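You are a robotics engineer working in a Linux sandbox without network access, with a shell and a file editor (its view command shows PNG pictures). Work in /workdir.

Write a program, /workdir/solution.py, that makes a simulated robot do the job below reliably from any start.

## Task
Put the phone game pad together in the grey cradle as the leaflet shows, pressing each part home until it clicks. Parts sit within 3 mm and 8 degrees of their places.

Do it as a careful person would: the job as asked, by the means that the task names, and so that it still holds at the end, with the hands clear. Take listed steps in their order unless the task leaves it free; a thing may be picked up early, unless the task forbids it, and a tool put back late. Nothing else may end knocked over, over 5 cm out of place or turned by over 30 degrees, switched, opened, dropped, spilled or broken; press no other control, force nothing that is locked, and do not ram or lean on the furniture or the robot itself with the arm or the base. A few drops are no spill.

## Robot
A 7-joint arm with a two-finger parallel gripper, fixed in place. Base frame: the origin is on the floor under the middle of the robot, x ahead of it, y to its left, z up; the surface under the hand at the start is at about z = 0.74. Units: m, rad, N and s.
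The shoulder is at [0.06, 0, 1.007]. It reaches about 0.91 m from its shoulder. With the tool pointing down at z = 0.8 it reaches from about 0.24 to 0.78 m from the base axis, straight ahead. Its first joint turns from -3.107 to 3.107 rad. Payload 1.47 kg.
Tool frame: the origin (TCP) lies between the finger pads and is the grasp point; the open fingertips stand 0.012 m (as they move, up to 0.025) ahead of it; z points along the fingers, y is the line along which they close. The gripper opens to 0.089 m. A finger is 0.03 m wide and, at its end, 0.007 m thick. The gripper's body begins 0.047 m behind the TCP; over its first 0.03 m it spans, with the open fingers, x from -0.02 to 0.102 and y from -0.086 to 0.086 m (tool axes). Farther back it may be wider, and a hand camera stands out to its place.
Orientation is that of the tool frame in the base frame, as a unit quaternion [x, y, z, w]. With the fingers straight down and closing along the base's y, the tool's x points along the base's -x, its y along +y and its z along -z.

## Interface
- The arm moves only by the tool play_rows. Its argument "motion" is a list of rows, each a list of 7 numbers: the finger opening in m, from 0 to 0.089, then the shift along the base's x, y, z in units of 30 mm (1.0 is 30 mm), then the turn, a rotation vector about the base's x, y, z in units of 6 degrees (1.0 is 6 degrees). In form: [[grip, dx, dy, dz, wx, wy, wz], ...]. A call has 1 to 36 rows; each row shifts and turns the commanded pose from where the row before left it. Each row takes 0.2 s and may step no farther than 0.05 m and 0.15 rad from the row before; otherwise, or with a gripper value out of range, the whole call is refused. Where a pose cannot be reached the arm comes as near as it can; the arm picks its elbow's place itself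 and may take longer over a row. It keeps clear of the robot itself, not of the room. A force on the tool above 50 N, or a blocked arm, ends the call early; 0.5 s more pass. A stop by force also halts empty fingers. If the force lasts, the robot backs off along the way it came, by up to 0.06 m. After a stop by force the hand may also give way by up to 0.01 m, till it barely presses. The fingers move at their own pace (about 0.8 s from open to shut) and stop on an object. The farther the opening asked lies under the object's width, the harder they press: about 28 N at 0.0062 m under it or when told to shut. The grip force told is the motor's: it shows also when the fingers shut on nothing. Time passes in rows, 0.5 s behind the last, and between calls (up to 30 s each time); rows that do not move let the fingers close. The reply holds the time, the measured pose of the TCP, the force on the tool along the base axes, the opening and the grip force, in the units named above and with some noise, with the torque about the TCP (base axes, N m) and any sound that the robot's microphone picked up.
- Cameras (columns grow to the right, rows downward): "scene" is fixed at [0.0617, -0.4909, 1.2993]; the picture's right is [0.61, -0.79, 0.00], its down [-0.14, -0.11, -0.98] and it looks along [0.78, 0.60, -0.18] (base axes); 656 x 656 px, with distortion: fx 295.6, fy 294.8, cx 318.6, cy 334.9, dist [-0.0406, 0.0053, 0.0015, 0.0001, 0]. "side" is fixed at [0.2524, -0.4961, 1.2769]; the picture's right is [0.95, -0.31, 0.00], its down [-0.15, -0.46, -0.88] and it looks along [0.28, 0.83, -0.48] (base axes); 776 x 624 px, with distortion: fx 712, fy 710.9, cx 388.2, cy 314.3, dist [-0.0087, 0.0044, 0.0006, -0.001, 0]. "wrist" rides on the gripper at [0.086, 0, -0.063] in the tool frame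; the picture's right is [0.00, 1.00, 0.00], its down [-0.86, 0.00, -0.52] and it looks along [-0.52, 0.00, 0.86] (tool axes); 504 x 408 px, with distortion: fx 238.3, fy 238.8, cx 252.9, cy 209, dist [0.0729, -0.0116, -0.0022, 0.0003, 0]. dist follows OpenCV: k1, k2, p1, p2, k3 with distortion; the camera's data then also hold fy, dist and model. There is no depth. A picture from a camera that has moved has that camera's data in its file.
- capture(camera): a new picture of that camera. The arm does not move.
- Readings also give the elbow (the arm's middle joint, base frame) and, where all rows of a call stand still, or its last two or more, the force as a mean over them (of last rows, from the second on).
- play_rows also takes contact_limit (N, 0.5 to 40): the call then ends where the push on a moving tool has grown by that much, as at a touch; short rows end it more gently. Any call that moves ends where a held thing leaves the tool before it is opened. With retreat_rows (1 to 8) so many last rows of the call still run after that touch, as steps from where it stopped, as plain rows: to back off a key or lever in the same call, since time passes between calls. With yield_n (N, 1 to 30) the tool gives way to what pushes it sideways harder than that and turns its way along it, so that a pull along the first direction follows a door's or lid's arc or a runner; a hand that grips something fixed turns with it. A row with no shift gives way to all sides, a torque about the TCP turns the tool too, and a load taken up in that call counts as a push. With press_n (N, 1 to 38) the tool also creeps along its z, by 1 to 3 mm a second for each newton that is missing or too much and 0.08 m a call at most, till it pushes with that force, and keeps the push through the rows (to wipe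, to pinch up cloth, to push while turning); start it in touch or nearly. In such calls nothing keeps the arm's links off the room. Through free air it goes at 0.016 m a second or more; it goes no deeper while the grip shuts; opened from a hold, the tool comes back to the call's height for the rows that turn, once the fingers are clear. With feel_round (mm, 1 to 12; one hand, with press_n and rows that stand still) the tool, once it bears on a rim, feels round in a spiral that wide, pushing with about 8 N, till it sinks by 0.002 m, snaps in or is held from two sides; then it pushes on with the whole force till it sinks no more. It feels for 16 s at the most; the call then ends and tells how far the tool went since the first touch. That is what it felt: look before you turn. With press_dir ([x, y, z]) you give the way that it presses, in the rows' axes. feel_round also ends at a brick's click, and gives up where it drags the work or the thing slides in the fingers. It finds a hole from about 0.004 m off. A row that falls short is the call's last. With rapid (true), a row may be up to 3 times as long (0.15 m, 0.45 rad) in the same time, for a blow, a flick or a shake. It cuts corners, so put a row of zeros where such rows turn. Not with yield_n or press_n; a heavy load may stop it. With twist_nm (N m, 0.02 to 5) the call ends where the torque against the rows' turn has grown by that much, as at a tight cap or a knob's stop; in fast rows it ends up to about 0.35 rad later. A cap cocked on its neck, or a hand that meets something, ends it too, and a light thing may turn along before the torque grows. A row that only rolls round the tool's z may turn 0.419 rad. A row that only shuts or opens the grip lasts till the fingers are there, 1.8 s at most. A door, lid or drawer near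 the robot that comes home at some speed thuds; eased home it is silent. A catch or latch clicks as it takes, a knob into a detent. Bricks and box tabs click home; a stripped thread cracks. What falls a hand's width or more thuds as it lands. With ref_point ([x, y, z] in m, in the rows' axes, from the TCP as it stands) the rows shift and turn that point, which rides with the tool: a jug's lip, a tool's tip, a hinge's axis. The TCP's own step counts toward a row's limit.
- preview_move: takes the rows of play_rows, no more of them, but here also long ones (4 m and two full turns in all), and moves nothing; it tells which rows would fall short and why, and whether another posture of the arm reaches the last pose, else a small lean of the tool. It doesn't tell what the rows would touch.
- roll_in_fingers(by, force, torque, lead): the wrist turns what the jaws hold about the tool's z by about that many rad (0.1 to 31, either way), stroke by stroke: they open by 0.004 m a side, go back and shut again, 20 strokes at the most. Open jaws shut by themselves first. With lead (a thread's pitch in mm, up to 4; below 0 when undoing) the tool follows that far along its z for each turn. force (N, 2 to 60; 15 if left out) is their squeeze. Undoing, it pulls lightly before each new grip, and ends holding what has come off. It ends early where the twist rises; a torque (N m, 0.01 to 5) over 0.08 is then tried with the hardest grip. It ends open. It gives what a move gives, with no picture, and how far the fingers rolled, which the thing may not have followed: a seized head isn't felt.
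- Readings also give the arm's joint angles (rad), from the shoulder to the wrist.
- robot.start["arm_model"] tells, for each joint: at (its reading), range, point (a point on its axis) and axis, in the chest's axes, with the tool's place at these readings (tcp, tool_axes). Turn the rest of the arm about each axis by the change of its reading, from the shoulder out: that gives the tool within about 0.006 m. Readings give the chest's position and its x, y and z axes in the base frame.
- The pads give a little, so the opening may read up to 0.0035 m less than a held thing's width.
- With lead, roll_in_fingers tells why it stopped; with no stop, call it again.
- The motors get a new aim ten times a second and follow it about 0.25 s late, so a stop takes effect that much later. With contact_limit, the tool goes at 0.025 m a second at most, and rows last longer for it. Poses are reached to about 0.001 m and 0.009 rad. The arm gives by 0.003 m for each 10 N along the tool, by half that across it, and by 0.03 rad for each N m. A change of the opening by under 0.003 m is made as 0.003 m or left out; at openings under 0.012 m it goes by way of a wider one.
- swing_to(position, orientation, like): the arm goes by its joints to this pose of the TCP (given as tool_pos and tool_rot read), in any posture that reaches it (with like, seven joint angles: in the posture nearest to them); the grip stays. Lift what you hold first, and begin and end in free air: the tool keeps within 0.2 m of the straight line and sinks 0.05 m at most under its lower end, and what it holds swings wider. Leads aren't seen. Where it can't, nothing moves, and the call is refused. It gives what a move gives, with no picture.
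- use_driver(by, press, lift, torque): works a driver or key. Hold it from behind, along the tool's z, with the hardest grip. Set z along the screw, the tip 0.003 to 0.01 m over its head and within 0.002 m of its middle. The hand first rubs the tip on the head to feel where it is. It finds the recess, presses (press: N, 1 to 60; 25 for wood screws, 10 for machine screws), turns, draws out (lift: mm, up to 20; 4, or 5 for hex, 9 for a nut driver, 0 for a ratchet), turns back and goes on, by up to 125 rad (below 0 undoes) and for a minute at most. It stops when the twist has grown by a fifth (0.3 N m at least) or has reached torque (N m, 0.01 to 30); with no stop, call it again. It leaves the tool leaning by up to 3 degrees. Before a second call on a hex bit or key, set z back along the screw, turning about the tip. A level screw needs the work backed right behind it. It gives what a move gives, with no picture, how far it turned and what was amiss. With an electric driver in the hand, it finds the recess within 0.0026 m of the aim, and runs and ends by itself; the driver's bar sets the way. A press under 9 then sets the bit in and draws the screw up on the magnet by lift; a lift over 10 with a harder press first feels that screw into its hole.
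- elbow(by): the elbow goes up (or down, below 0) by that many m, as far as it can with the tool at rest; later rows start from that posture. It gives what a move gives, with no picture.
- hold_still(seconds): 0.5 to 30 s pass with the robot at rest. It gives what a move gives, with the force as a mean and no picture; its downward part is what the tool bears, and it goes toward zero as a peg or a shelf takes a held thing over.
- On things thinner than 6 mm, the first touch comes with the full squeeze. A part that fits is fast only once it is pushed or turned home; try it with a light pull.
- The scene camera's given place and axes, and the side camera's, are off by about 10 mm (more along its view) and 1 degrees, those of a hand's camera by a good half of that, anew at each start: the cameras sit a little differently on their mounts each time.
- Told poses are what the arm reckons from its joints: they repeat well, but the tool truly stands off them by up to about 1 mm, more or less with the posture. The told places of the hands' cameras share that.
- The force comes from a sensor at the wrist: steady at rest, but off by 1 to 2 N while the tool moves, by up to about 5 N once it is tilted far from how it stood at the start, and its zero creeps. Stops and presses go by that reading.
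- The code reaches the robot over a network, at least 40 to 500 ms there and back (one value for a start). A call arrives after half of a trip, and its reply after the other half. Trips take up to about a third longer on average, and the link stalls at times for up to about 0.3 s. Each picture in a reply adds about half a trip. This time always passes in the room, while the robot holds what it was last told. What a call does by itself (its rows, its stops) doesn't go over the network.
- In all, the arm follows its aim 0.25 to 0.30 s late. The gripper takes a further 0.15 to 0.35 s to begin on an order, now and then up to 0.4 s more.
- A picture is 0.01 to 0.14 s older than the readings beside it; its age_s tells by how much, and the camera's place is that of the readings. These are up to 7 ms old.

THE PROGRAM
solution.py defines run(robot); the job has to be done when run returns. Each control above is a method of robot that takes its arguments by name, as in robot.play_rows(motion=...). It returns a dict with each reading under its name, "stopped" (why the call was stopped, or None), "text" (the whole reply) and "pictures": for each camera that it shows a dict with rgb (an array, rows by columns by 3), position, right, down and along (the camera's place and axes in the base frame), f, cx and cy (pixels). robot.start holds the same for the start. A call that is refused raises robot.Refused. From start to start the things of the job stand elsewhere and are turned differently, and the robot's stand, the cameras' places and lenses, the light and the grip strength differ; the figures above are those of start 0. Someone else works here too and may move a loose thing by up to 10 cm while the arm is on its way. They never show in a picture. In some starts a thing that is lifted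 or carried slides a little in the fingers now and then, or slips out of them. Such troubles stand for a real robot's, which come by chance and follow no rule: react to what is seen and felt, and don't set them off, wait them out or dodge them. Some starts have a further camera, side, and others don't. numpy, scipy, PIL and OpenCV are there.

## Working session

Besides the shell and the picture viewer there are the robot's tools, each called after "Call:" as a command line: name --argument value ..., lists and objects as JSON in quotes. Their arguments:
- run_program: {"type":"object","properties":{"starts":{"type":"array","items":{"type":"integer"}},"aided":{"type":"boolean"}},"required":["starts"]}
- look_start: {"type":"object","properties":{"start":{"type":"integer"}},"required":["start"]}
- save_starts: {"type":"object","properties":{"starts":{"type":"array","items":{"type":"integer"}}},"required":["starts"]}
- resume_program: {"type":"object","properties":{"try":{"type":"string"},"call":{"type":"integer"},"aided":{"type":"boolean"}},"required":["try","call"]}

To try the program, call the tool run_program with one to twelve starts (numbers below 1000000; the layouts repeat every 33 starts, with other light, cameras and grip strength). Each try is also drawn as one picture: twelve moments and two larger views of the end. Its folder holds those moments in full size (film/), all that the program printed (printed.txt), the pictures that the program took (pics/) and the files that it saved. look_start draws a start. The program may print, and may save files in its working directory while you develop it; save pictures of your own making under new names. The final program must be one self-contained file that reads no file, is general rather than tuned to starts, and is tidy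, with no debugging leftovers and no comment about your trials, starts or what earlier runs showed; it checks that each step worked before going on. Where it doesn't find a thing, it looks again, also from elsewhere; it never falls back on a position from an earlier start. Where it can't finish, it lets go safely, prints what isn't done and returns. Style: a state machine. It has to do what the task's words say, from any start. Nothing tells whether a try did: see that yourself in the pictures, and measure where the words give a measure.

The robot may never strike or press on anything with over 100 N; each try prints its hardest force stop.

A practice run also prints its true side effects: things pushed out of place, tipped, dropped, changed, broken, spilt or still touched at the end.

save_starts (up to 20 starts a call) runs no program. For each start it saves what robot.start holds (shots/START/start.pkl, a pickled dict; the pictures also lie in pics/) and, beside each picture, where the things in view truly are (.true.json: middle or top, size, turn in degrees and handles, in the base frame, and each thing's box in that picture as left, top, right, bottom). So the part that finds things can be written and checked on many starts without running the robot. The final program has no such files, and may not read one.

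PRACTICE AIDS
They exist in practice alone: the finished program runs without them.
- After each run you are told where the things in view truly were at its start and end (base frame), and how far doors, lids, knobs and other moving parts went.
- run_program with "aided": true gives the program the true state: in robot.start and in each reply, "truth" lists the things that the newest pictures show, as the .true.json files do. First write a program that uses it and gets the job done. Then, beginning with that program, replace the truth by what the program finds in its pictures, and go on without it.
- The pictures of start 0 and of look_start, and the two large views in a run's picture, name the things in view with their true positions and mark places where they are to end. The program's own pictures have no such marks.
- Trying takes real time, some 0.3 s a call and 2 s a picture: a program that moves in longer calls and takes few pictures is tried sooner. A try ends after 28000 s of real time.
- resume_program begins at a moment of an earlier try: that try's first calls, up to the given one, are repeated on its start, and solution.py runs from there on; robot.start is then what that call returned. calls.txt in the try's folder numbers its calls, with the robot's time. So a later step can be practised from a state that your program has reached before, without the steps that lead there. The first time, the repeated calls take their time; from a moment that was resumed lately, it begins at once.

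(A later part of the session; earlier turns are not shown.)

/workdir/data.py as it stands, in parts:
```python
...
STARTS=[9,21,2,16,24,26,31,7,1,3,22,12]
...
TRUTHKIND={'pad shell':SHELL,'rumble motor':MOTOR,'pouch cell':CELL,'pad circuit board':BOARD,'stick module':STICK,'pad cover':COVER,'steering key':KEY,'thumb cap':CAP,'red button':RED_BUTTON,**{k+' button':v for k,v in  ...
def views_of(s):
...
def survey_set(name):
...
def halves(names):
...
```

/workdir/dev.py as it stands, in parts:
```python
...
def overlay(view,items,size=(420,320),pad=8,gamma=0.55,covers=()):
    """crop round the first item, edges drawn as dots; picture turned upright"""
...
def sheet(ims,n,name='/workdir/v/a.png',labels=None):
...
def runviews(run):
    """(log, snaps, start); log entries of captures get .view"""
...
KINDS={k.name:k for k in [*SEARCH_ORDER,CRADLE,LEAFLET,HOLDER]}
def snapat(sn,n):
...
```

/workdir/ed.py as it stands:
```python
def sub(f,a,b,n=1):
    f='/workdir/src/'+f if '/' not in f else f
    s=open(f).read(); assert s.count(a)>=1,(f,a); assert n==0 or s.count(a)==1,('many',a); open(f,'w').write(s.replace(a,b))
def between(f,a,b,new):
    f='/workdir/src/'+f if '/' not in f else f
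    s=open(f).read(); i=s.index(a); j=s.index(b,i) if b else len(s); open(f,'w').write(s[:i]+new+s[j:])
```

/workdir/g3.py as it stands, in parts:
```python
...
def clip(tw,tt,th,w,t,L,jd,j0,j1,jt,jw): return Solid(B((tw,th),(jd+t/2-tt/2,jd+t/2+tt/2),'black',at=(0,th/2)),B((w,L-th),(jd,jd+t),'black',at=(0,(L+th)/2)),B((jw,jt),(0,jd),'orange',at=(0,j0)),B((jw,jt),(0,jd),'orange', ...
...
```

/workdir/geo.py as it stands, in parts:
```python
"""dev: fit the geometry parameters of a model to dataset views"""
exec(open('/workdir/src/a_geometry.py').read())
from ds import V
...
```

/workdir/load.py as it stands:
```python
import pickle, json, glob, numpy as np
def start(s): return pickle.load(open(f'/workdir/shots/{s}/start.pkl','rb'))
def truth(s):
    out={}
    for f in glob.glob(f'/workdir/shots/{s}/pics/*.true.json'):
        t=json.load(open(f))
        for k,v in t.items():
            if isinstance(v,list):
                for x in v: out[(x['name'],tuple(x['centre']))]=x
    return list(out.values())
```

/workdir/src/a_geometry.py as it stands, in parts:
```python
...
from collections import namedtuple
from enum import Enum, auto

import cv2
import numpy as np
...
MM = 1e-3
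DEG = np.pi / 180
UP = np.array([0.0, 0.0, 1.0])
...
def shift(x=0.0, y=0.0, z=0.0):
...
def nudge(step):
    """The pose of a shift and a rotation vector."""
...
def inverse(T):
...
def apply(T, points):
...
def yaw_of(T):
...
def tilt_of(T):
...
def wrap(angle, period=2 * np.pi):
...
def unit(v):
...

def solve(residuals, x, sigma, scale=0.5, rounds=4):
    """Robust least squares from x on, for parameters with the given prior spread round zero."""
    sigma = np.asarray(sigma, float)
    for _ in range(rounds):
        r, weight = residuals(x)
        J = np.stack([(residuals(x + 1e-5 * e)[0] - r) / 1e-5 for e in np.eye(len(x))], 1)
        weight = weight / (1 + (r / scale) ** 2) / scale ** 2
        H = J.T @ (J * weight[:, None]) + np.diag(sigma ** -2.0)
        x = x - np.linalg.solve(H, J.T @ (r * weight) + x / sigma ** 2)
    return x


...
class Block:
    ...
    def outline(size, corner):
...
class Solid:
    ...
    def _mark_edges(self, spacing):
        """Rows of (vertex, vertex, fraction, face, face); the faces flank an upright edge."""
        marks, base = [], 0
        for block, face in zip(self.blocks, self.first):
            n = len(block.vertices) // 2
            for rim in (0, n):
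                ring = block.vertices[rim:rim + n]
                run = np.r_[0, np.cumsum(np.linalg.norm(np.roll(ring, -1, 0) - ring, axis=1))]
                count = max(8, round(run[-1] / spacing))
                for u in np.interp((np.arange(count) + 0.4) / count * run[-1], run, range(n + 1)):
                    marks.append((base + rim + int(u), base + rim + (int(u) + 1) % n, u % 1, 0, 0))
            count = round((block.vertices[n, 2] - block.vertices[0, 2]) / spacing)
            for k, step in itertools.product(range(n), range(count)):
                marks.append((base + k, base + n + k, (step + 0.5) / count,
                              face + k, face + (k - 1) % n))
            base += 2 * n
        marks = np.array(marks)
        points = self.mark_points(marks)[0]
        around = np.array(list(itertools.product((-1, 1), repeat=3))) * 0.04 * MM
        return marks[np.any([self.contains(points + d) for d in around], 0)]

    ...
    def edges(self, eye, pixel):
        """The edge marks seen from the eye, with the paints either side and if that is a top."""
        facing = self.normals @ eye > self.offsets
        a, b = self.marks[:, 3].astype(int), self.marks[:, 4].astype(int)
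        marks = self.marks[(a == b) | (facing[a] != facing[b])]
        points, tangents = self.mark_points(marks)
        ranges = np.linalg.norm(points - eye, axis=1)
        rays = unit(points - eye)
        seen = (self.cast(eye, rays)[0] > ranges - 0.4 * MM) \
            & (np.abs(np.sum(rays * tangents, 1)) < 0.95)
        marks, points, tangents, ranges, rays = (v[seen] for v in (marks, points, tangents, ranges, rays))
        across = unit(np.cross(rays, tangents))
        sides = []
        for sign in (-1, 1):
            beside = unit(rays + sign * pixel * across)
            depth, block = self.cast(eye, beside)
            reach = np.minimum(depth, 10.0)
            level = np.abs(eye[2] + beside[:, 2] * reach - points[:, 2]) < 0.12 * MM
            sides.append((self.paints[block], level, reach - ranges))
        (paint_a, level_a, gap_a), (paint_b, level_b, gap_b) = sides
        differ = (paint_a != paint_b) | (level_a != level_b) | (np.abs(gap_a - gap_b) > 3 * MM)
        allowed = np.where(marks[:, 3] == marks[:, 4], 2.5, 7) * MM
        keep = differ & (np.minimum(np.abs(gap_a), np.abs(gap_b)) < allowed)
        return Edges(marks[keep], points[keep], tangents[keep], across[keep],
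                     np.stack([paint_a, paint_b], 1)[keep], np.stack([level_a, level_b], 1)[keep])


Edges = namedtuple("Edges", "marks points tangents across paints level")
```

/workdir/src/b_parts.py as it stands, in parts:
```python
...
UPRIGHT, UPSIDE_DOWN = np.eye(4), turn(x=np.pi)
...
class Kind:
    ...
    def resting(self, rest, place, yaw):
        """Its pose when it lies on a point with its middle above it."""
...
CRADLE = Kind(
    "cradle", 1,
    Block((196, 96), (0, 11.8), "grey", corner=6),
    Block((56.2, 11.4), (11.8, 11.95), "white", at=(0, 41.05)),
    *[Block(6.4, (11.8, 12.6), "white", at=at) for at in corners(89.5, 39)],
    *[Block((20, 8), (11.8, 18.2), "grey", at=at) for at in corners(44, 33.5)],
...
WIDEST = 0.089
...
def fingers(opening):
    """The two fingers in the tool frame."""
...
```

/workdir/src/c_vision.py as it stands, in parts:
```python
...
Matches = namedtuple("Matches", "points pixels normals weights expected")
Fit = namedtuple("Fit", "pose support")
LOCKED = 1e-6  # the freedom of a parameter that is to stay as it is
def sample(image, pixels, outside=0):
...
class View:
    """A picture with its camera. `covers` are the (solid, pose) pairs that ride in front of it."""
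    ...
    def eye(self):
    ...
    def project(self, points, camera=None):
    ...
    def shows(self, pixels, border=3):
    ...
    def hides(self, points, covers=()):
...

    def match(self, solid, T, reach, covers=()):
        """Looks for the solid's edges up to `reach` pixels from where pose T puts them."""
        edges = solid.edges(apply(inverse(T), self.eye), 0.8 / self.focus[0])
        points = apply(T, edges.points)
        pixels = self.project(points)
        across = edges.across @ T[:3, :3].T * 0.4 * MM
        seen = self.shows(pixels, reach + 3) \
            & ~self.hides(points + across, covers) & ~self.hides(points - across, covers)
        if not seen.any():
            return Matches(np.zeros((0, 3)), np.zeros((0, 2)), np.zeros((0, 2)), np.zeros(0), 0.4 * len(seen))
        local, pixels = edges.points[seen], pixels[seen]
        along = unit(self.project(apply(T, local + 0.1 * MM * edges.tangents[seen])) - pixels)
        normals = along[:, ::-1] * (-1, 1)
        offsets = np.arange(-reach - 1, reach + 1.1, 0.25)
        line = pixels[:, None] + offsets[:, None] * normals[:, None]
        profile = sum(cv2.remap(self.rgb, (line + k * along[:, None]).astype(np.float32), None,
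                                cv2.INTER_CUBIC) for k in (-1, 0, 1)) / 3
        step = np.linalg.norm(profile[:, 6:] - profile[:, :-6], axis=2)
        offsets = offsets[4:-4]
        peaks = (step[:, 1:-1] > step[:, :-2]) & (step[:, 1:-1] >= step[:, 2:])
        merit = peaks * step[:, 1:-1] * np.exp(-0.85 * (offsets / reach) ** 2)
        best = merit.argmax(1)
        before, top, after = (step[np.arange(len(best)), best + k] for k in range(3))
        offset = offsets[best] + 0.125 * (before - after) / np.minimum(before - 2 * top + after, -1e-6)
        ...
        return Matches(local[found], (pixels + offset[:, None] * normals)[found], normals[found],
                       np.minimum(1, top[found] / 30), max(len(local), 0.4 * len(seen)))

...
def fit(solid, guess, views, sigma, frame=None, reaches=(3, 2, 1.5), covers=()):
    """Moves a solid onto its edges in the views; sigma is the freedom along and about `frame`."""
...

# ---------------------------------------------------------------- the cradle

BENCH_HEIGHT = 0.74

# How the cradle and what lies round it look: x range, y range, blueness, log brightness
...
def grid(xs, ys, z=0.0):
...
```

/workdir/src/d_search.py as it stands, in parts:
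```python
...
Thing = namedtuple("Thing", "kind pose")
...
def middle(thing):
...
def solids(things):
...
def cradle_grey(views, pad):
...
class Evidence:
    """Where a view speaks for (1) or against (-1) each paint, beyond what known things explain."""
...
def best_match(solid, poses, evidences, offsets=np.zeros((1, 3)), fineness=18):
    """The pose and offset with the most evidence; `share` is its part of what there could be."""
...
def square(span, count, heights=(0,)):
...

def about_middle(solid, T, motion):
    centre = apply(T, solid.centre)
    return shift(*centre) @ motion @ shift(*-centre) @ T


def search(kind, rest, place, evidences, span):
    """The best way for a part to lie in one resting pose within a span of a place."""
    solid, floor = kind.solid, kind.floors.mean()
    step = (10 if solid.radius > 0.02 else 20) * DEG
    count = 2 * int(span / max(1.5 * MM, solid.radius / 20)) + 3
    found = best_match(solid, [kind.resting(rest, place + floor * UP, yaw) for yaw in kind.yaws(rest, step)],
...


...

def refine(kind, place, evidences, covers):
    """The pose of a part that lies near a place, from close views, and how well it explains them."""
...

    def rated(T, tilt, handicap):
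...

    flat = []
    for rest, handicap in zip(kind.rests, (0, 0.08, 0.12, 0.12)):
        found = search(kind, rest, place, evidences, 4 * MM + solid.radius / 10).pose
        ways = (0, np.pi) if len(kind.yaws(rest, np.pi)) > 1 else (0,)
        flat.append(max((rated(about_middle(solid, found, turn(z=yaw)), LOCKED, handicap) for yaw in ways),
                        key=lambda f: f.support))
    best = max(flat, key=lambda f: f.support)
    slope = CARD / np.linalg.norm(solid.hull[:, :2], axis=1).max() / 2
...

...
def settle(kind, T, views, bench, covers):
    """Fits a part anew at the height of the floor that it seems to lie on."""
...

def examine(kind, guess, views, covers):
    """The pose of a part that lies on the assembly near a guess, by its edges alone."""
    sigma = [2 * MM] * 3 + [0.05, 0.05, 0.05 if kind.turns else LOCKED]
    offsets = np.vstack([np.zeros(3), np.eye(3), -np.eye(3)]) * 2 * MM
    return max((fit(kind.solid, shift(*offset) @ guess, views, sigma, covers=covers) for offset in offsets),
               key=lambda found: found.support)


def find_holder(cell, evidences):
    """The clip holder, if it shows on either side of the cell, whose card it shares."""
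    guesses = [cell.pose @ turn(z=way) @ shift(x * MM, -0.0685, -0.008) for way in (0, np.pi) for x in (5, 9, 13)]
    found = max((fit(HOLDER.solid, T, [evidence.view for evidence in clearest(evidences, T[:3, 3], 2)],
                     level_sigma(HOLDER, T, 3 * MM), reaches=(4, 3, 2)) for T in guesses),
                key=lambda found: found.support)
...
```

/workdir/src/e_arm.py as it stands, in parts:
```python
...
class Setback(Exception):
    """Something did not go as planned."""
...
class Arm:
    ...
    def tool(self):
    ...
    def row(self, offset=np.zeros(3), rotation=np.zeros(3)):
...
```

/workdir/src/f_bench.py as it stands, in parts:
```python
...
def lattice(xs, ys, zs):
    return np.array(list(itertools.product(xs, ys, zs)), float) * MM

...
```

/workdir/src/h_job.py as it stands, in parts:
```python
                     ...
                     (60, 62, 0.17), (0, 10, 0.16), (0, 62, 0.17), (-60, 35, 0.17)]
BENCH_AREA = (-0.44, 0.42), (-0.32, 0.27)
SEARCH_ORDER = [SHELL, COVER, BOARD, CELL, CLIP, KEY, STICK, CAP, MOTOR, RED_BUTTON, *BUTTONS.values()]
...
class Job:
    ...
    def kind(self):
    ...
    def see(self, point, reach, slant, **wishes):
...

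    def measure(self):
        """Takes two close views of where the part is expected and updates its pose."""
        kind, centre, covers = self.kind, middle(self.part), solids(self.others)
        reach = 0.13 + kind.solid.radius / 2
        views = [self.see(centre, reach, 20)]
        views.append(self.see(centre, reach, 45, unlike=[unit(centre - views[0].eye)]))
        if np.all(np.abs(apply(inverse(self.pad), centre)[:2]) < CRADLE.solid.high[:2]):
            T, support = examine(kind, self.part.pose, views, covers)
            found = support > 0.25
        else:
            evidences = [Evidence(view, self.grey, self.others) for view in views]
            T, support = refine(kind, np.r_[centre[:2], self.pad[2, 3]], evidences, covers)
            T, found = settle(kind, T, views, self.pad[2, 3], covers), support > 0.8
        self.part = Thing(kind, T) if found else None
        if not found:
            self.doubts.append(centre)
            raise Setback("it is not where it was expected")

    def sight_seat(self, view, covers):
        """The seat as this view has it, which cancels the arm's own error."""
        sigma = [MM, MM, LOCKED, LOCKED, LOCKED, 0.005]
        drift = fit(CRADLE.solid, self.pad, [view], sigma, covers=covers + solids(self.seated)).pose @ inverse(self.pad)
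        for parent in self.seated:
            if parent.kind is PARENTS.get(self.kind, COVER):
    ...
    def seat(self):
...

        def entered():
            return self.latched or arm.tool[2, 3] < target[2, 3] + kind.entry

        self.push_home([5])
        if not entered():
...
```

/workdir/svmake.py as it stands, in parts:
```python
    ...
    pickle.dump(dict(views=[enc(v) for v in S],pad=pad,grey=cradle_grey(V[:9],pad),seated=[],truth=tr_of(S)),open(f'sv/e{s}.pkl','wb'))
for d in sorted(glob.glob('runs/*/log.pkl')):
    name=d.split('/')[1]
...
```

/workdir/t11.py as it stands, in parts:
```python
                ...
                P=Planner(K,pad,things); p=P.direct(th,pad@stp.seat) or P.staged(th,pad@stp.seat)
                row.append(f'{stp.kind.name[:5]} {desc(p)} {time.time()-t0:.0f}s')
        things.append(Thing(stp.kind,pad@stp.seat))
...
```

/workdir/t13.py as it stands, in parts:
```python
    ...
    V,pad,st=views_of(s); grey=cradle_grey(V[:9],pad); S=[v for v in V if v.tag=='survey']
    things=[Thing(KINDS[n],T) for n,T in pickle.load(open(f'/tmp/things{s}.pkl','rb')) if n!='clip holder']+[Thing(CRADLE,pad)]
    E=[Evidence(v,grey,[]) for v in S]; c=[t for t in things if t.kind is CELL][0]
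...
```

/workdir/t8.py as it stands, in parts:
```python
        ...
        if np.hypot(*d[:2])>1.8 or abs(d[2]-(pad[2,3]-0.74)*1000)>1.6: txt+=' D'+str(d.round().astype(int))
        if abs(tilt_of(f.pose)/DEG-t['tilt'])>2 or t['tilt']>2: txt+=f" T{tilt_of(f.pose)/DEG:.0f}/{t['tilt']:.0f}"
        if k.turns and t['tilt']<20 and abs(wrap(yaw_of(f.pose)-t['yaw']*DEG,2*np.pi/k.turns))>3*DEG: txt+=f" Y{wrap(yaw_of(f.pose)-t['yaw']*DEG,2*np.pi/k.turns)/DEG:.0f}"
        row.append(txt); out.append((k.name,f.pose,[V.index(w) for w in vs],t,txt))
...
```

```bash
cd /workdir && cat > cvmake.py <<'E'
"""dev: collects close-view cases into cv/NAME.pkl = list of dict(kind,guess,views,grey,others,pad,truth,state)"""
exec(open('data.py').read())
import os,sys
os.makedirs('cv',exist_ok=True)
def enc(v): return dict(rgb=v.rgb.astype(np.uint8),focus=v.focus,middle=v.middle,dist=v.dist,pose=v.pose,tool=v.tool)
def E(things): return [(t.kind.name,t.pose) for t in things]
rng=np.random.default_rng(0)
for s in STARTS:
    if os.path.exists(f'cv/e{s}.pkl') or not os.path.exists(f'/tmp/things{s}.pkl'): continue
    V,pad,st=views_of(s); grey=cradle_grey(V[:9],pad)
    things=[Thing(KINDS[n],T) for n,T in pickle.load(open(f'/tmp/things{s}.pkl','rb'))]+[Thing(CRADLE,pad)]
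    out=[]
    for i,v in enumerate(V):
        if not v.tag.startswith('close '): continue
        name=v.tag[6:]; k=TRUTHKIND.get(name)
        if k is None: continue
        c=[t for t in v.truth if t['name']==name]
        if not c: continue
        t=min(c,key=lambda t:np.linalg.norm(v.eye-t['centre'])); P=np.array(t['centre'])
        if np.linalg.norm(v.eye-P)>0.24: continue
        vs=[v]+([V[i+1]] if i+1<len(V) and V[i+1].tag.startswith('close2') else [])
        if len(vs)==1:
            o=[w for w in V[9:] if w is not v and w.shows(w.project(P),30) and w.project(P)[1]<240 and unit(P-w.eye)@unit(P-v.eye)<0.9]
            vs+=sorted(o,key=lambda w:np.linalg.norm(w.eye-P))[:1]
        near=[th for th in things if 0.012<np.linalg.norm(middle(th)-P)<th.kind.solid.radius+k.solid.radius+0.04 and not(th.kind is k and k.solid.radius>0.025)]
        out.append(dict(n=i,kind=k.name,guess=k.resting(UPRIGHT,np.r_[P[:2]+rng.normal(size=2)*0.002,pad[2,3]],rng.uniform(0,6)),views=[enc(w) for w in vs],grey=grey,others=E(near),pad=pad,truth=c,state='locate'))
    pickle.dump(out,open(f'cv/e{s}.pkl','wb'))
for d in sorted(glob.glob('runs/*/log.pkl')):
    name=d.split('/')[1]
    if int(name[:3])<14 or os.path.exists(f'cv/{name}.pkl'): continue
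    log,sn,st=runviews(name); out=[]
    for i,x in enumerate(sn):
        if x[1] not in('locate','inspect'): continue
        end=sn[i+1][0] if i+1<len(sn) else 1e9
        S=[e['view'] for e in log if 'view' in e and x[0]<e['n']<=end][:2]; J=snapat(sn[:i+1],x[0])
        if len(S)<2: continue
        if J.part is None: J.part=J.loose.pop([t.kind for t in J.loose].index(J.kind))
        out.append(dict(n=x[0],kind=J.kind.name,guess=J.part.pose,views=[enc(w) for w in S],grey=J.grey,others=E(J.others),pad=J.pad,seat=J.seat_pose,
                        truth=[t for v in S for t in v.truth or [] if TRUTHKIND.get(t['name']) is J.kind],state=x[1]))
    pickle.dump(out,open(f'cv/{name}.pkl','wb'))
print(sorted(os.listdir('cv')))
E
cat >> data.py <<'E'
def close_set(name):
    out=pickle.load(open(f'/workdir/cv/{name}.pkl','rb'))
    for d in out:
        V=[]
        for e in d['views']:
            v=View.__new__(View); v.__dict__.update(e); v.rgb=v.rgb.astype(np.float32); v.covers=[(fingers(WIDEST),v.tool)]; V.append(v)
        d['views']=V; d['kind']=KINDS[d['kind']]; d['others']=[Thing(KINDS[n],T) for n,T in d['others']]
    return out
def close_names(): return sorted(f.split('/')[-1][:-4] for f in glob.glob('/workdir/cv/*.pkl') if len(pickle.load(open(f,'rb'))))
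def short(k): return k.name.split()[-1][:4] if 'butt' not in k.name else k.name[:3]
E
OMP_NUM_THREADS=1 python cvmake.py; du -sh cv
```

```text
['014_start3.pkl', '015_start29.pkl', '015_start3.pkl', '016_start3.pkl', '017_start29.pkl', '017_start3.pkl', '018_start33.pkl', '018_start34.pkl', '018_start35.pkl', '018_start40.pkl', '018_start41.pkl', '018_start43.pkl', '018_start52.pkl', '018_start56.pkl', 'e1.pkl', 'e12.pkl', 'e16.pkl', 'e2.pkl', 'e21.pkl', 'e22.pkl', 'e24.pkl', 'e26.pkl', 'e3.pkl', 'e31.pkl', 'e7.pkl', 'e9.pkl']
391M	cv
```

```bash
cd /workdir && cp -r src bak/src_1115 && python - <<'E'
from ed import *
sub('a_geometry.py',"def solve(residuals",'''def spread(span, pitch):
    """Even steps of about that pitch from -span to span."""
    return np.linspace(-1, 1, 2 * round(span / pitch) + 1) * span * (span > pitch / 2)


def combinations(*axes):
    return np.stack(np.meshgrid(*axes, indexing="ij"), -1).reshape(-1, len(axes)).astype(float)


def solve(residuals''')
sub('f_bench.py',"return np.array(list(itertools.product(xs, ys, zs)), float) * MM","return combinations(xs, ys, zs) * MM")
sub('a_geometry.py',"around = np.array(list(itertools.product((-1, 1), repeat=3))) * 0.04 * MM","around = combinations(*[(-1, 1)] * 3) * 0.04 * MM")
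sub('a_geometry.py',"from enum import Enum, auto\n","from enum import Enum, auto\nfrom functools import cached_property\n")
between('c_vision.py',"    def match(self, solid, T, reach","        offsets = np.arange(-reach",'''    def outline(self, solid, T, border, covers):
        """Points on the solid's edges that show, their pixels, the ways along them and how many count."""
        edges = solid.edges(apply(inverse(T), self.eye), 0.8 / self.focus[0])
        points = apply(T, edges.points)
        pixels = self.project(points)
        across = edges.across @ T[:3, :3].T * 0.4 * MM
        seen = self.shows(pixels, border) \\
            & ~self.hides(points + across, covers) & ~self.hides(points - across, covers)
        ahead = self.project(apply(T, edges.points + 0.1 * MM * edges.tangents))
        return edges.points[seen], pixels[seen], unit(ahead - pixels)[seen], max(seen.sum(), 0.4 * len(seen))

    @cached_property
    def structure(self):
        """The products of the picture's slopes, summed over the colours."""
        gx, gy = (cv2.Sobel(self.rgb, cv2.CV_32F, *order, scale=0.22) for order in ((1, 0), (0, 1)))
        return np.dstack([(gx * gx).sum(2), (gx * gy).sum(2), (gy * gy).sum(2)])

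    def contrast(self, solid, T, steps, covers):
        """The share of the solid's edges that the picture has, after each small step about its middle."""
        local, pixels, along, expected = self.outline(solid, T, 6, covers)
        if not len(local):
            return np.zeros(len(steps))
        some = slice(None, None, 1 + len(local) // 150)
        flow = np.array([self.project(apply(about_middle(solid, T, nudge(1e-4 * way)), local[some])) - pixels[some]
                         for way in np.eye(6)], np.float32) / 1e-4
        tx, ty = along[some].T.astype(np.float32)
        shares = []
        for batch in np.array_split(steps.astype(np.float32), 1 + len(steps) // 2000):
            xx, xy, yy = cv2.split(sample(self.structure, pixels[some] + np.tensordot(batch, flow, 1)))
            lengthwise = np.abs(xx * tx ** 2 + 2 * xy * tx * ty + yy * ty ** 2)
            strength = (np.sqrt(np.abs(xx + yy - lengthwise)) - np.sqrt(lengthwise)).clip(0)
            shares.append((strength / (strength + 12)).mean(1))
        return np.concatenate(shares) * len(local) / expected

    def match(self, solid, T, reach, covers=()):
        """Looks for the solid's edges up to `reach` pixels from where pose T puts them."""
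        local, pixels, along, expected = self.outline(solid, T, reach + 3, covers)
        if not len(local):
            return Matches(local, pixels, along, np.zeros(0), expected)
        normals = along[:, ::-1] * (-1, 1)
''')
sub('c_vision.py',"np.minimum(1, top[found] / 30), max(len(local), 0.4 * len(seen)))","np.minimum(1, top[found] / 30), expected)")
sub('d_search.py','''def about_middle(solid, T, motion):
    centre = apply(T, solid.centre)
    return shift(*centre) @ motion @ shift(*-centre) @ T


''','')
sub('a_geometry.py','''Edges = namedtuple("Edges", "marks points tangents across paints level")
''','''Edges = namedtuple("Edges", "points tangents across")


def about_middle(solid, T, motion):
    """The pose of a solid after a motion about its middle, along the base's axes."""
    centre = apply(T, solid.centre)
    return shift(*centre) @ motion @ shift(*-centre) @ T
''')
sub('a_geometry.py',"""        return Edges(marks[keep], points[keep], tangents[keep], across[keep],
                     np.stack([paint_a, paint_b], 1)[keep], np.stack([level_a, level_b], 1)[keep])""","""        return Edges(points[keep], tangents[keep], across[keep])""")
sub('a_geometry.py','"""The edge marks seen from the eye, with the paints either side and if that is a top."""','"""The edge marks that show from the eye, where a pixel spans that angle."""')
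sub('c_vision.py','''

# ---------------------------------------------------------------- the cradle
''','''

def scan(solid, guess, views, steps, covers=(), count=1):
    """The poses, a few well apart, that the edges in the views favour among steps from a guess."""
    shares = np.mean([view.contrast(solid, guess, steps, covers) for view in views], 0)
    found = []
    for _ in range(count):
        best = shares.argmax()
        found.append(Fit(about_middle(solid, guess, nudge(steps[best])), shares[best]))
        shares[np.linalg.norm((steps - steps[best]) * np.repeat((1, solid.radius), 3), axis=1) < 2.5 * MM] = 0
    return found


# ---------------------------------------------------------------- the cradle
''')
between('d_search.py',"    flat = []\n","    best = max(flat",'''    flat = []
    for rest, handicap in zip(kind.rests, (0, 0.08, 0.12, 0.12)):
        found = [rated(T, LOCKED, handicap) for T in likely_poses(kind, rest, place, evidences, covers)]
        flat.append(max(found, key=lambda f: f.support))
''')
sub('d_search.py',"def refine(kind, place",'''def likely_poses(kind, rest, place, evidences, covers):
    """A few ways for a part to lie near a place in one resting pose, by its paints and its edges."""
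    solid, floor, step = kind.solid, kind.floors.mean(), yaw_step(kind)
    offsets = square(4 * MM + solid.radius / 5, 11, kind.floors - floor)
    matches = [best_match(solid, [kind.resting(rest, place + floor * UP, yaw)], evidences, offsets)
               for yaw in kind.yaws(rest, step)]
    across = spread(min(9 * MM, 2 * MM + solid.radius / 4), 0.9 * MM)
    yaws = spread(0.6 * step * (len(matches) > 1), 0.9 * MM / solid.radius)
    found = []
    for match in sorted(matches, key=lambda match: -match.amount)[:6]:
        heights = kind.floors + place[2] - apply(match.pose, solid.hull)[:, 2].min()
        steps = combinations(across, across, heights, 0, 0, yaws)
        for T, share in scan(solid, match.pose, [evidence.view for evidence in evidences], steps, covers, 2):
            found.append(Fit(T, 1.5 * share + best_match(solid, [T], evidences, fineness=30).share))
    return [entry.pose for entry in sorted(found, key=lambda entry: -entry.support)[:3]]


def refine(kind, place''')
sub('d_search.py',"""def search(kind, rest""",'''def yaw_step(kind):
    return (10 if kind.solid.radius > 0.02 else 20) * DEG


def search(kind, rest''')
sub('d_search.py',"""    solid, floor = kind.solid, kind.floors.mean()
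    step = (10 if solid.radius > 0.02 else 20) * DEG
""","""    solid, floor, step = kind.solid, kind.floors.mean(), yaw_step(kind)
""")
E
grep -n "\.marks\b\|e\.paints\|\.level" src/*.py dev.py | head
cat > t16.py <<'E'
"""refine on close-view cases"""
exec(open('data.py').read())
import time,os
only=os.environ.get('K')
for name in halves(close_names()):
    t0=time.time(); row=[]; res=[]
    for d in close_set(name):
        k,pad=d['kind'],d['pad']; c=apply(d['guess'],k.solid.centre)
        if only and short(k) not in only.split(','): continue
        if np.all(np.abs(apply(inverse(pad),c)[:2])<CRADLE.solid.high[:2]): continue
        E=[Evidence(v,d['grey'],d['others']) for v in d['views']]
        f=refine(k,np.r_[c[:2],pad[2,3]],E,solids(d['others'])); txt=f"{d['n']}{short(k)} {f.support:.2f}"; bad=f.support<1.1
        res.append((d['n'],f.pose,f.support))
        if d['truth']:
            t=min(d['truth'],key=lambda t:np.linalg.norm(c-t['centre'])); P=np.array(t['centre']); n=len(txt)
            e=(apply(f.pose,k.solid.centre)-P)*1000
            if np.hypot(*e[:2])>1.9 or abs(e[2]-(pad[2,3]-0.74)*1000)>1.6: txt+=' D'+str(e.round().astype(int)).replace('  ',' ')
            if abs(tilt_of(f.pose)/DEG-t['tilt'])>2: txt+=f" T{tilt_of(f.pose)/DEG:.0f}/{t['tilt']:.0f}"
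            if k.turns and t['tilt']<20 and abs(wrap(yaw_of(f.pose)-t['yaw']*DEG,2*np.pi/k.turns))>3*DEG: txt+=f" Y{wrap(yaw_of(f.pose)-t['yaw']*DEG,2*np.pi/k.turns)/DEG:.0f}"
            bad|=len(txt)>n
        if bad or only: row.append(txt)
    pickle.dump(res,open(f'/tmp/ref_{name}.pkl','wb'))
    print(name,len(res),f'{time.time()-t0:.0f}s','|'.join(row),flush=True)
E
time OMP_NUM_THREADS=1 K=cell,key python t16.py
```

```text
src/a_geometry.py:145:        self.marks = self._mark_edges(spacing * MM)
src/a_geometry.py:197:        a, b = self.marks[:, 3].astype(int), self.marks[:, 4].astype(int)
src/a_geometry.py:198:        marks = self.marks[(a == b) | (facing[a] != facing[b])]
014_start3 0 0s 
015_start3 0 0s 
017_start29 2 6s 120cell 1.66|275key 1.78
018_start33 3 9s 128cell 1.64|138cell 1.66|148cell 1.65
018_start35 3 7s 123cell 1.69|133cell 1.69|143cell 1.68
018_start41 5 21s 131cell 1.40|298key 1.36|304key 0.74 D[-2 1 -1] T12/38|310key 1.21|332key 1.74
018_start52 2 9s 134cell 1.35|323key 1.64
e1 2 4s 24key 1.75|43cell 1.74
e16 2 3s 28key 1.76|42cell 1.56
e21 2 4s 25key 1.69|40cell 1.63
e24 2 5s 21key 1.72|43cell 1.59
e3 2 5s 32key 1.71|42cell 1.54
e7 0 0s 
015_start29 0 0s 
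016_start3 0 0s 
017_start3 0 0s 
018_start34 2 9s 136cell 1.72|358key 1.73
018_start40 3 10s 155cell 1.70|165cell 1.67|177cell 1.68
018_start43 3 9s 125cell 1.69|135cell 1.69|292key 1.68
018_start56 3 10s 122cell 1.71|132cell 1.74|142cell 1.71
e12 2 5s 21key 1.79|43cell 1.43
e2 2 3s 27key 1.68|43cell 1.68
e22 0 0s 
e26 2 5s 30key 1.75|41cell 1.29
e31 0 0s 
e9 2 6s 32key 1.38|43cell 1.46
real	1m16.498s
user	2m13.854s
sys	0m1.947s
```

```bash
cd /workdir && cat > t17.py <<'E'
"""show refine results: t17.py name:n ..."""
exec(open('data.py').read())
import sys
ims=[];L=[]
for a in sys.argv[1:]:
    name,ns=a.split(':'); res={n:(T,s) for n,T,s in pickle.load(open(f'/tmp/ref_{name}.pkl','rb'))}
    for d in close_set(name):
        if str(d['n']) in ns.split(','):
            T,s=res[d['n']]
            for v in d['views']: ims.append(overlay(v,[(d['kind'].solid,T)],size=(300,260),pad=14,gamma=0.45)); L.append(f"{name[-4:]} {d['n']} {s:.2f} t{tilt_of(T)/DEG:.0f}")
sheet(ims,4,labels=L)
E
OMP_NUM_THREADS=1 python t17.py 018_start41:298,304,310,332
```

```text
(no output)
```

View /workdir/v/a.png

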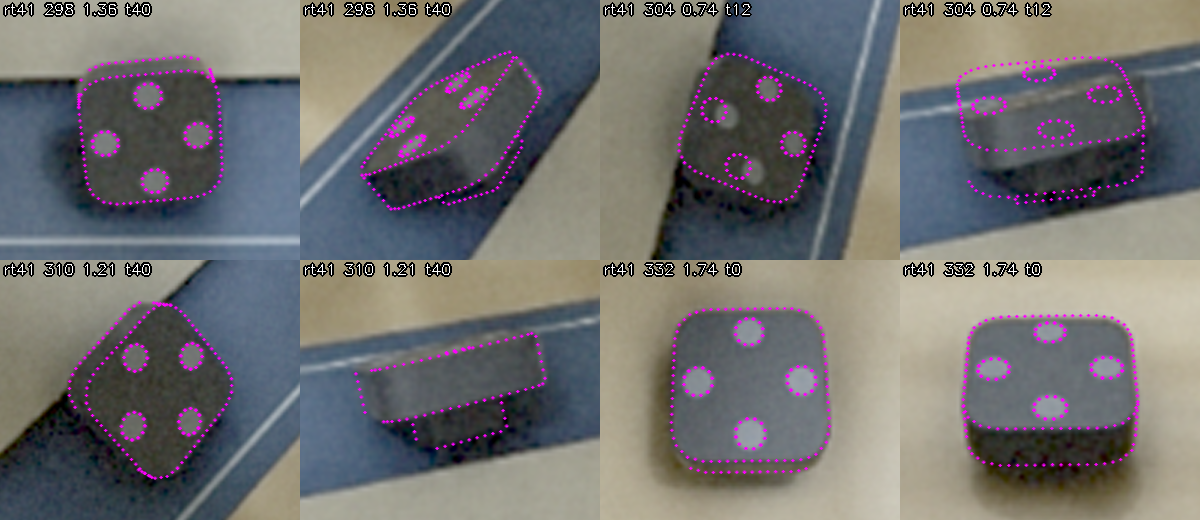

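```bash
cd /workdir && python - <<'E'
from ed import *
sub('d_search.py',"-match.amount)[:6]:","-match.amount)[:1 + round(0.3 / solid.radius)]:")
E
time OMP_NUM_THREADS=1 timeout 560 python t16.py '018*'
```

```text
018_start33 6 32s 
018_start34 20 83s 308red -0.83 D[ 19 -98  5]
018_start35 6 36s 
018_start40 8 32s 
018_start41 19 98s 383tea -0.82 D[90 2 -1]|413tea 0.22 D[ 262 -548  0] T90/0|469tea 0.16 D[ 539 -550  -2] T90/0
018_start43 18 90s 443clip 1.08
018_start52 19 90s 251cove 1.01 D[0 9 0]|407pur 1.07
018_start56 6 36s 
real	8m16.850s
user	8m25.808s
sys	0m5.380s
```

```bash
cd /workdir && OMP_NUM_THREADS=1 python t17.py 018_start52:251,407 018_start43:443 018_start41:304
```

```text
(no output)
```

View /workdir/v/a.png

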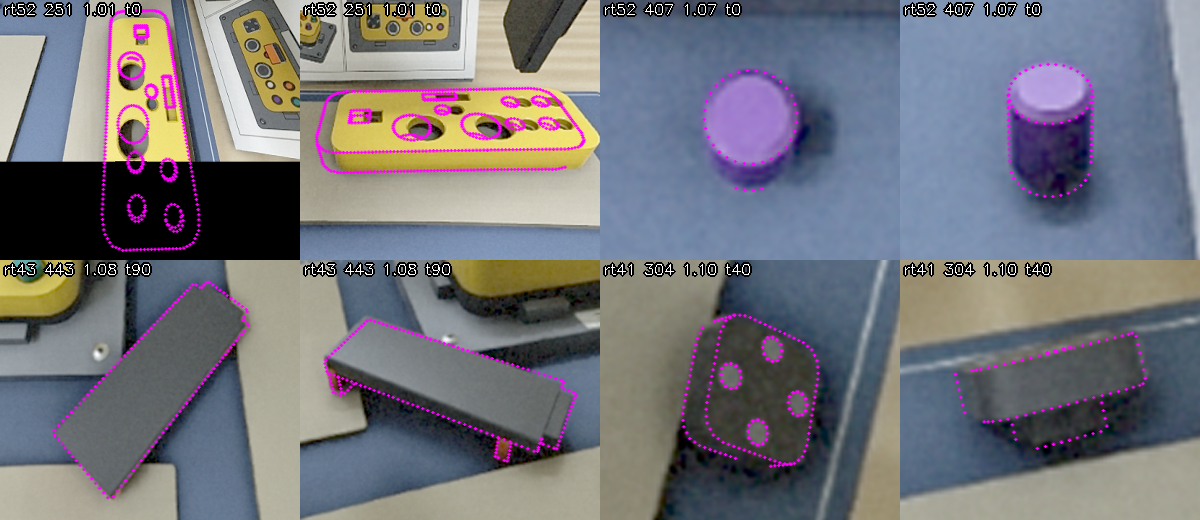

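```bash
cd /workdir && cat > t18.py <<'E'
"""top-down mosaic of survey sets"""
exec(open('data.py').read())
import sys
ims=[]
for name in sys.argv[1:]:
    d=survey_set(name); G=apply(d['pad'],grid(np.arange(-0.6,0.6,0.002),np.arange(0.45,-0.55,-0.002)))
    acc=0; W=0
    for v in d['views']:
        p=v.project(G); w=v.shows(p)*(0.25/np.linalg.norm(G-v.eye,axis=2))**12*(p[...,1]<300)
        acc=acc+sample(v.rgb,p)*w[...,None]; W=W+w
    im=(255*(acc/np.maximum(W,1e-12)[...,None]/255)**0.6).astype(np.uint8)[...,::-1].copy()
    for y in (-0.32,-0.36): cv2.line(im,(0,int((0.45-y)/0.002)),(30,int((0.45-y)/0.002)),(0,0,255),1)
    b=apply(inverse(d['pad']),(0,0,0)); cv2.circle(im,(int((b[0]+0.6)/0.002),int((0.45-b[1])/0.002)),5,(0,0,255),-1)
    ims.append(im)
sheet(ims,2,labels=sys.argv[1:])
E
OMP_NUM_THREADS=1 python t18.py 018_start41_387 018_start52_411 e21 e9
```

```text
(no output)
```

View /workdir/v/a.png

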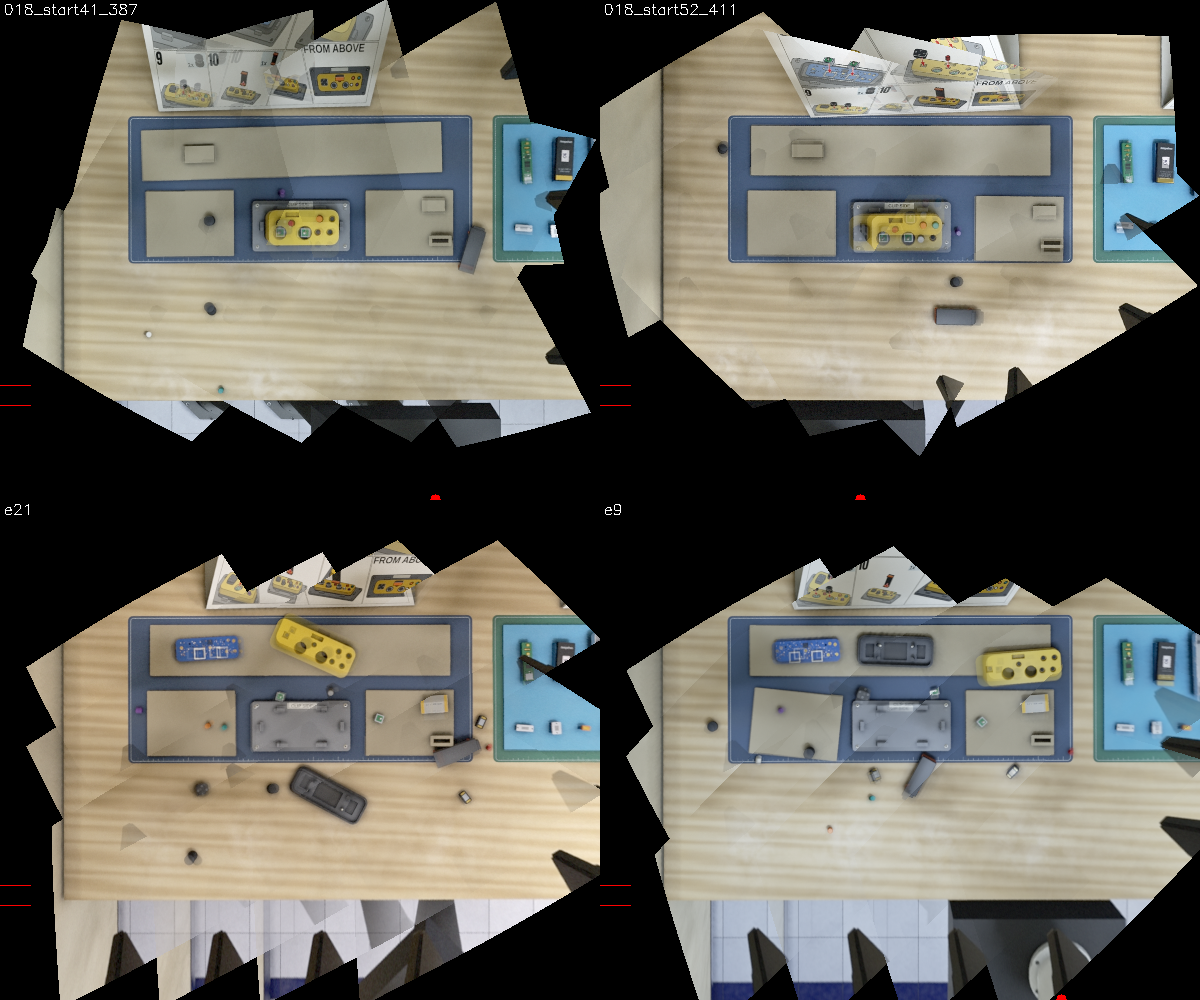

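```bash
cd /workdir && python - <<'E'
from ed import *
sub('h_job.py',"BENCH_AREA = (-0.44, 0.42), (-0.32, 0.27)","BENCH_AREA = (-0.45, 0.42), (-0.345, 0.27)")
between('d_search.py',"def examine(","def find_holder",'''def examine(kind, guess, views, covers):
    """The pose of a part that lies on the assembly near a guess, by its edges alone."""
    solid = kind.solid
    far, near, tilts = spread(7 * MM, 0.9 * MM), spread(MM, MM), spread(min(0.25, 5 * MM / solid.radius), 1.3 * MM / solid.radius)
    sigma = [2 * MM] * 3 + [0.05, 0.05, 0.05 if kind.turns else LOCKED]
    found = []
    for T, _ in scan(solid, guess, views, combinations(far, far, far, 0, 0, 0), covers, 3):
        T = scan(solid, T, views, combinations(near, near, near, tilts, tilts, tilts if kind.turns else 0), covers)[0].pose
        found.append(fit(solid, T, views, sigma, covers=covers))
    return max(found + [fit(solid, guess, views, sigma, covers=covers)], key=lambda entry: entry.support)


''')
between('h_job.py',"    def measure(self):","    def sight_seat",'''    def measure(self):
        """Updates the part's pose from two close views, twice if the first two were not aimed at it."""
        kind, covers, bench = self.kind, solids(self.others), self.pad[2, 3]
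        reach = 0.13 + kind.solid.radius / 2
        for _ in range(2):
            centre = middle(self.part)
            views = [self.see(centre, reach, 20)]
            views.append(self.see(centre, reach, 45, unlike=[unit(centre - views[0].eye)]))
            if np.all(np.abs(apply(inverse(self.pad), centre)[:2]) < CRADLE.solid.high[:2]):
                T, support = examine(kind, self.part.pose, views, covers)
                found = support > 0.35
            else:
                evidences = [Evidence(view, self.grey, self.others) for view in views]
                T, support = refine(kind, np.r_[centre[:2], bench], evidences, covers)
                T, found = settle(kind, T, views, bench, covers), support > 0.9
            self.part = Thing(kind, T) if found else None
            if not found:
                self.doubts.append(centre)
                raise Setback("it is not where it was expected")
            if np.linalg.norm((middle(self.part) - centre)[:2]) < 7 * MM:
                return

''')
sub('h_job.py','''        def entered():
            return self.latched or arm.tool[2, 3] < target[2, 3] + kind.entry
''','''        def entered():
            offset = arm.tool[:3, 3] - target[:3, 3]
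            return self.latched or (-3 * MM < offset[2] < kind.entry and np.linalg.norm(offset[:2]) < 3.5 * MM)
''')
E
cat > t19.py <<'E'
"""examine on close-view cases"""
exec(open('data.py').read())
import time,os
for name in halves([n for n in close_names() if n[0]=='0']):
    t0=time.time(); row=[]; res=[]
    for d in close_set(name):
        k,pad=d['kind'],d['pad']; c=apply(d['guess'],k.solid.centre)
        if not np.all(np.abs(apply(inverse(pad),c)[:2])<CRADLE.solid.high[:2]): continue
        f=examine(k,d['guess'],d['views'],solids(d['others'])); O=inverse(d['seat'])@f.pose; txt=f"{d['n']}{short(k)} {f.support:.2f} {(O[:3,3]*1000).round(1)} t{tilt_of(O)/DEG:.0f}"
        res.append((d['n'],f.pose,f.support))
        if d['truth']:
            t=min(d['truth'],key=lambda t:np.linalg.norm(c-t['centre'])); P=np.array(t['centre'])
            e=(apply(f.pose,k.solid.centre)-P)*1000
            if np.linalg.norm(e)>1.5: txt+=' D'+str(e.round().astype(int))
            if abs(tilt_of(f.pose)/DEG-t['tilt'])>2: txt+=f" T{t['tilt']:.0f}"
        row.append(txt.replace('  ',' '))
    pickle.dump(res,open(f'/tmp/ref_{name}.pkl','wb'))
    print(name,len(res),f'{time.time()-t0:.0f}s','|'.join(row),flush=True)
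E
time OMP_NUM_THREADS=1 python t19.py
```

```text
014_start3 1 5s 70shel 0.55 [-0.5 0.4 0.6] t0
015_start3 1 4s 70shel 0.58 [ 0.4 -0.3 0.3] t1
017_start29 3 9s 74shel 0.69 [ 0.2 -0.3 0.3] t0|139cell 0.98 [-0.7 0.3 1.8] t0|169boar 0.85 [-0.5 0.8 2.1] t0
018_start33 4 10s 79shel 0.59 [ 0.6 -0.1 0.7] t0|168cell 0.94 [-0.2 -5.6 2.5] t8|172cell 0.92 [-0.1 -5.7 2.8] t9|184cell 0.96 [-0.6 -7.5 2.8] t9
018_start35 4 10s 76shel 0.64 [-0. -0.2 0.5] t0|163cell 0.92 [-0.7 -6.7 2.8] t9|167cell 0.93 [-0.6 -6.7 2.8] t9|179cell 0.95 [-0.5 -0.2 1.7] t1
018_start41 5 11s 70shel 0.66 [0.3 0. 0.1] t1|120moto 0.86 [ 0.3 -0.4 1.8] t2|155cell 0.97 [-0.1 -0.6 1.6] t1|198boar 0.85 [ 0.1 -0.6 2. ] t1|441tea 0.00 [-33.4 -42.3 -34.7] t102 D[ 299 -186  -5] T0
018_start52 4 8s 75shel 0.74 [-0.4 -0.2 0.6] t0|123moto 0.89 [-0.6 0.3 1.6] t3 T0|158cell 0.97 [ 0.3 -0.2 1.8] t1|193boar 0.89 [ 0.3 -0.2 2.1] t0
015_start29 1 5s 68shel 0.72 [-0.3 0.2 0.5] t0
016_start3 1 1s 91moto 0.84 [-1.1 -0.1 1.5] t2 D[ 1 0 -1]
017_start3 1 4s 73shel 0.53 [-0.3 0.2 0.4] t0 D[1 1 1]
018_start34 9 15s 68shel 0.69 [0.2 0. 0.5] t0|155cell 0.99 [ 0.1 -0.1 1.8] t0|185boar 0.87 [-0.5 -0.5 1.9] t0|218modu 0.93 [-0.2 -0.3 1.7] t1|222modu 0.88 [-0.2 0.1 2.3] t1|244modu 0.95 [-0.1 -0.4 2.2] t1|533clip 0.29 [-7.  3.6 -5.2] t1|537clip 0.40 [ 5. 12.9 -0.9] t3|549clip 0.30 [-5.3 7.4 -0.7] t3
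018_start40 4 10s 71shel 0.61 [-0.2 -0.5 0.3] t0|197cell 0.98 [-0.6 -4.1 2.7] t8|201cell 0.94 [-0.3 -4.1 2.7] t9|213cell 0.92 [ 0.1 -7.  2.9] t9
018_start43 3 9s 77shel 0.63 [ 0.2 -0.3 0.3] t0|156cell 0.99 [ 0.2 -0.3 1.7] t1|189boar 0.88 [-0.6 1.  1.9] t0
018_start56 5 11s 76shel 0.62 [ 0.5 -0.2 0.6] t0|162cell 0.98 [-0.1 -5.1 2.6] t8|166cell 0.94 [ 0.2 -5.2 2.4] t9|178cell 0.96 [ -0.5 -13.4  7.3] t26|197cell 0.97 [-1.2 -6.2 2.8] t8
real	1m1.304s
user	1m50.939s
sys	0m4.090s
```

```bash
cd /workdir && python - <<'E'
from ed import *
sub('h_job.py',"found = support > 0.35","found = support > 0.45")
E
(OMP_NUM_THREADS=1 python t11.py 0 4 6 9 21 22 5 board cover shell &  OMP_NUM_THREADS=1 python t11.py 1 2 3 7 8 10 11 12 13 14 15 16 17 18 19 20 23 24 25 26 27 28 29 30 31 32 board cover; wait)
```

```text
1 board w42 l25>25 [18 0 2] 1s | cover w58 l0>0 [-1 0 8] 4s
0 shell w58 l0>0 [0 0 2] 3s | board w42/70 l-45>-45 [-11  0  6] 1s | cover w58 l0>0 [1 0 8] 4s
2 board w42 l0>0 [25 0 -5] 1s | cover w58 l0>0 [-1 0 8] 4s
4 shell w58 l0>0 [0 0 2] 3s | board w42/82 l-33>-33 [-8 0 3] 1s | cover w58 l0>0 [1 0 8] 5s
3 board w42 l0>0 [-2 0 -5] 2s | cover w58 l0>0 [1 0 8] 4s
7 board w42/60 l-25>-25 [-9 0 2] 1s | cover w58 l0>0 [1 0 8] 4s
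6 shell w58 l-12>-12 [4 0 4] 3s | board w42/82 l-33>-33 [1 0 3] 1s | cover w58 l0>0 [-1 0 8] 4s
8 board w42/70 l-25>-25 [-9 0 2] 1s | cover w58 l0>0 [-1 0 8] 4s
9 shell w58 l-12>-12 [-4 0 4] 3s | board w42/70 l-25>-25 [36 0 2] 1s | cover w58 l0>0 [1 0 8] 4s
10 board w42 l0>0 [ 2 0 -5] 1s | cover w58 l0>0 [1 0 8] 4s
11 board w42/60 l-25>-25 [-9 0 2] 1s | cover w58 l0>0 [1 0 8] 3s
12 board w42 l25>25 [0 0 2] 1s | cover w58 l0>0 [-1 0 8] 4s
21 shell w58 l0>0 [0 0 5] 3s | board w42/82 l-57>-57 [46 0 8] 2s | cover w58/76 l-25>-25 [7 0 8] 4s
13 board w42/70 l-25>-25 [0 0 2] 1s | cover w58 l0>0 [-1 0 8] 4s
14 board w42 l25>25 [0 0 2] 1s | cover w58 l0>0 [1 0 8] 4s
15 board w42/60 l-25>-25 [-9 0 2] 1s | cover w58 l0>0 [1 0 8] 4s
22 shell w58 l-12>-12 [-4 0 4] 2s | board w42/82 l-25>-25 [-9 0 2] 1s | cover ----- 13s
16 board w42 l0>0 [ 2 0 -5] 1s | cover w58 l0>0 [1 0 8] 3s
17 board w42 l-12>-12 [44 0 -2] 1s | cover w58 l0>0 [1 0 8] 3s
18 board w42 l0>0 [-2 0 -5] 1s | cover w58 l-12>-12 [-22  0  7] 3s
5 shell ----- 3s | board w42 l0>0 [ 2 0 -5] 1s | cover ----- 6s
19 board w42 l0>0 [-2 0 -5] 1s | cover w58 l0>0 [1 0 8] 3s
20 board w42 l0>0 [37 0 -5] 1s | cover w58 l0>0 [-1 0 8] 3s
23 board w42 l0>0 [ 2 0 -5] 1s | cover w58 l0>0 [1 0 8] 3s
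24 board w42 l25>25 [9 0 2] 0s | cover w58 l0>0 [1 0 8] 3s
25 board w42 l-25>-25 [0 0 2] 1s | cover w58 l0>0 [-1 0 8] 3s
26 board w42/60 l-25>-25 [-9 0 2] 1s | cover w58 l0>0 [1 0 8] 3s
27 board w42/60 l-25>-25 [9 0 2] 0s | cover w58 l0>0 [-1 0 8] 3s
28 board w42/70 l-25>-25 [9 0 2] 0s | cover w58 l0>0 [1 0 8] 3s
29 board w42 l0>0 [ 2 0 -5] 1s | cover w58 l0>0 [-1 0 8] 3s
30 board w42 l0>0 [-2 0 -5] 1s | cover w58 l0>0 [-1 0 8] 3s
31 board w42 l0>0 [ 2 0 -5] 1s | cover w58 l0>0 [-1 0 8] 3s
32 board w42 l-25>-25 [18 0 2] 1s | cover w58 l0>0 [-1 0 8] 3s
```

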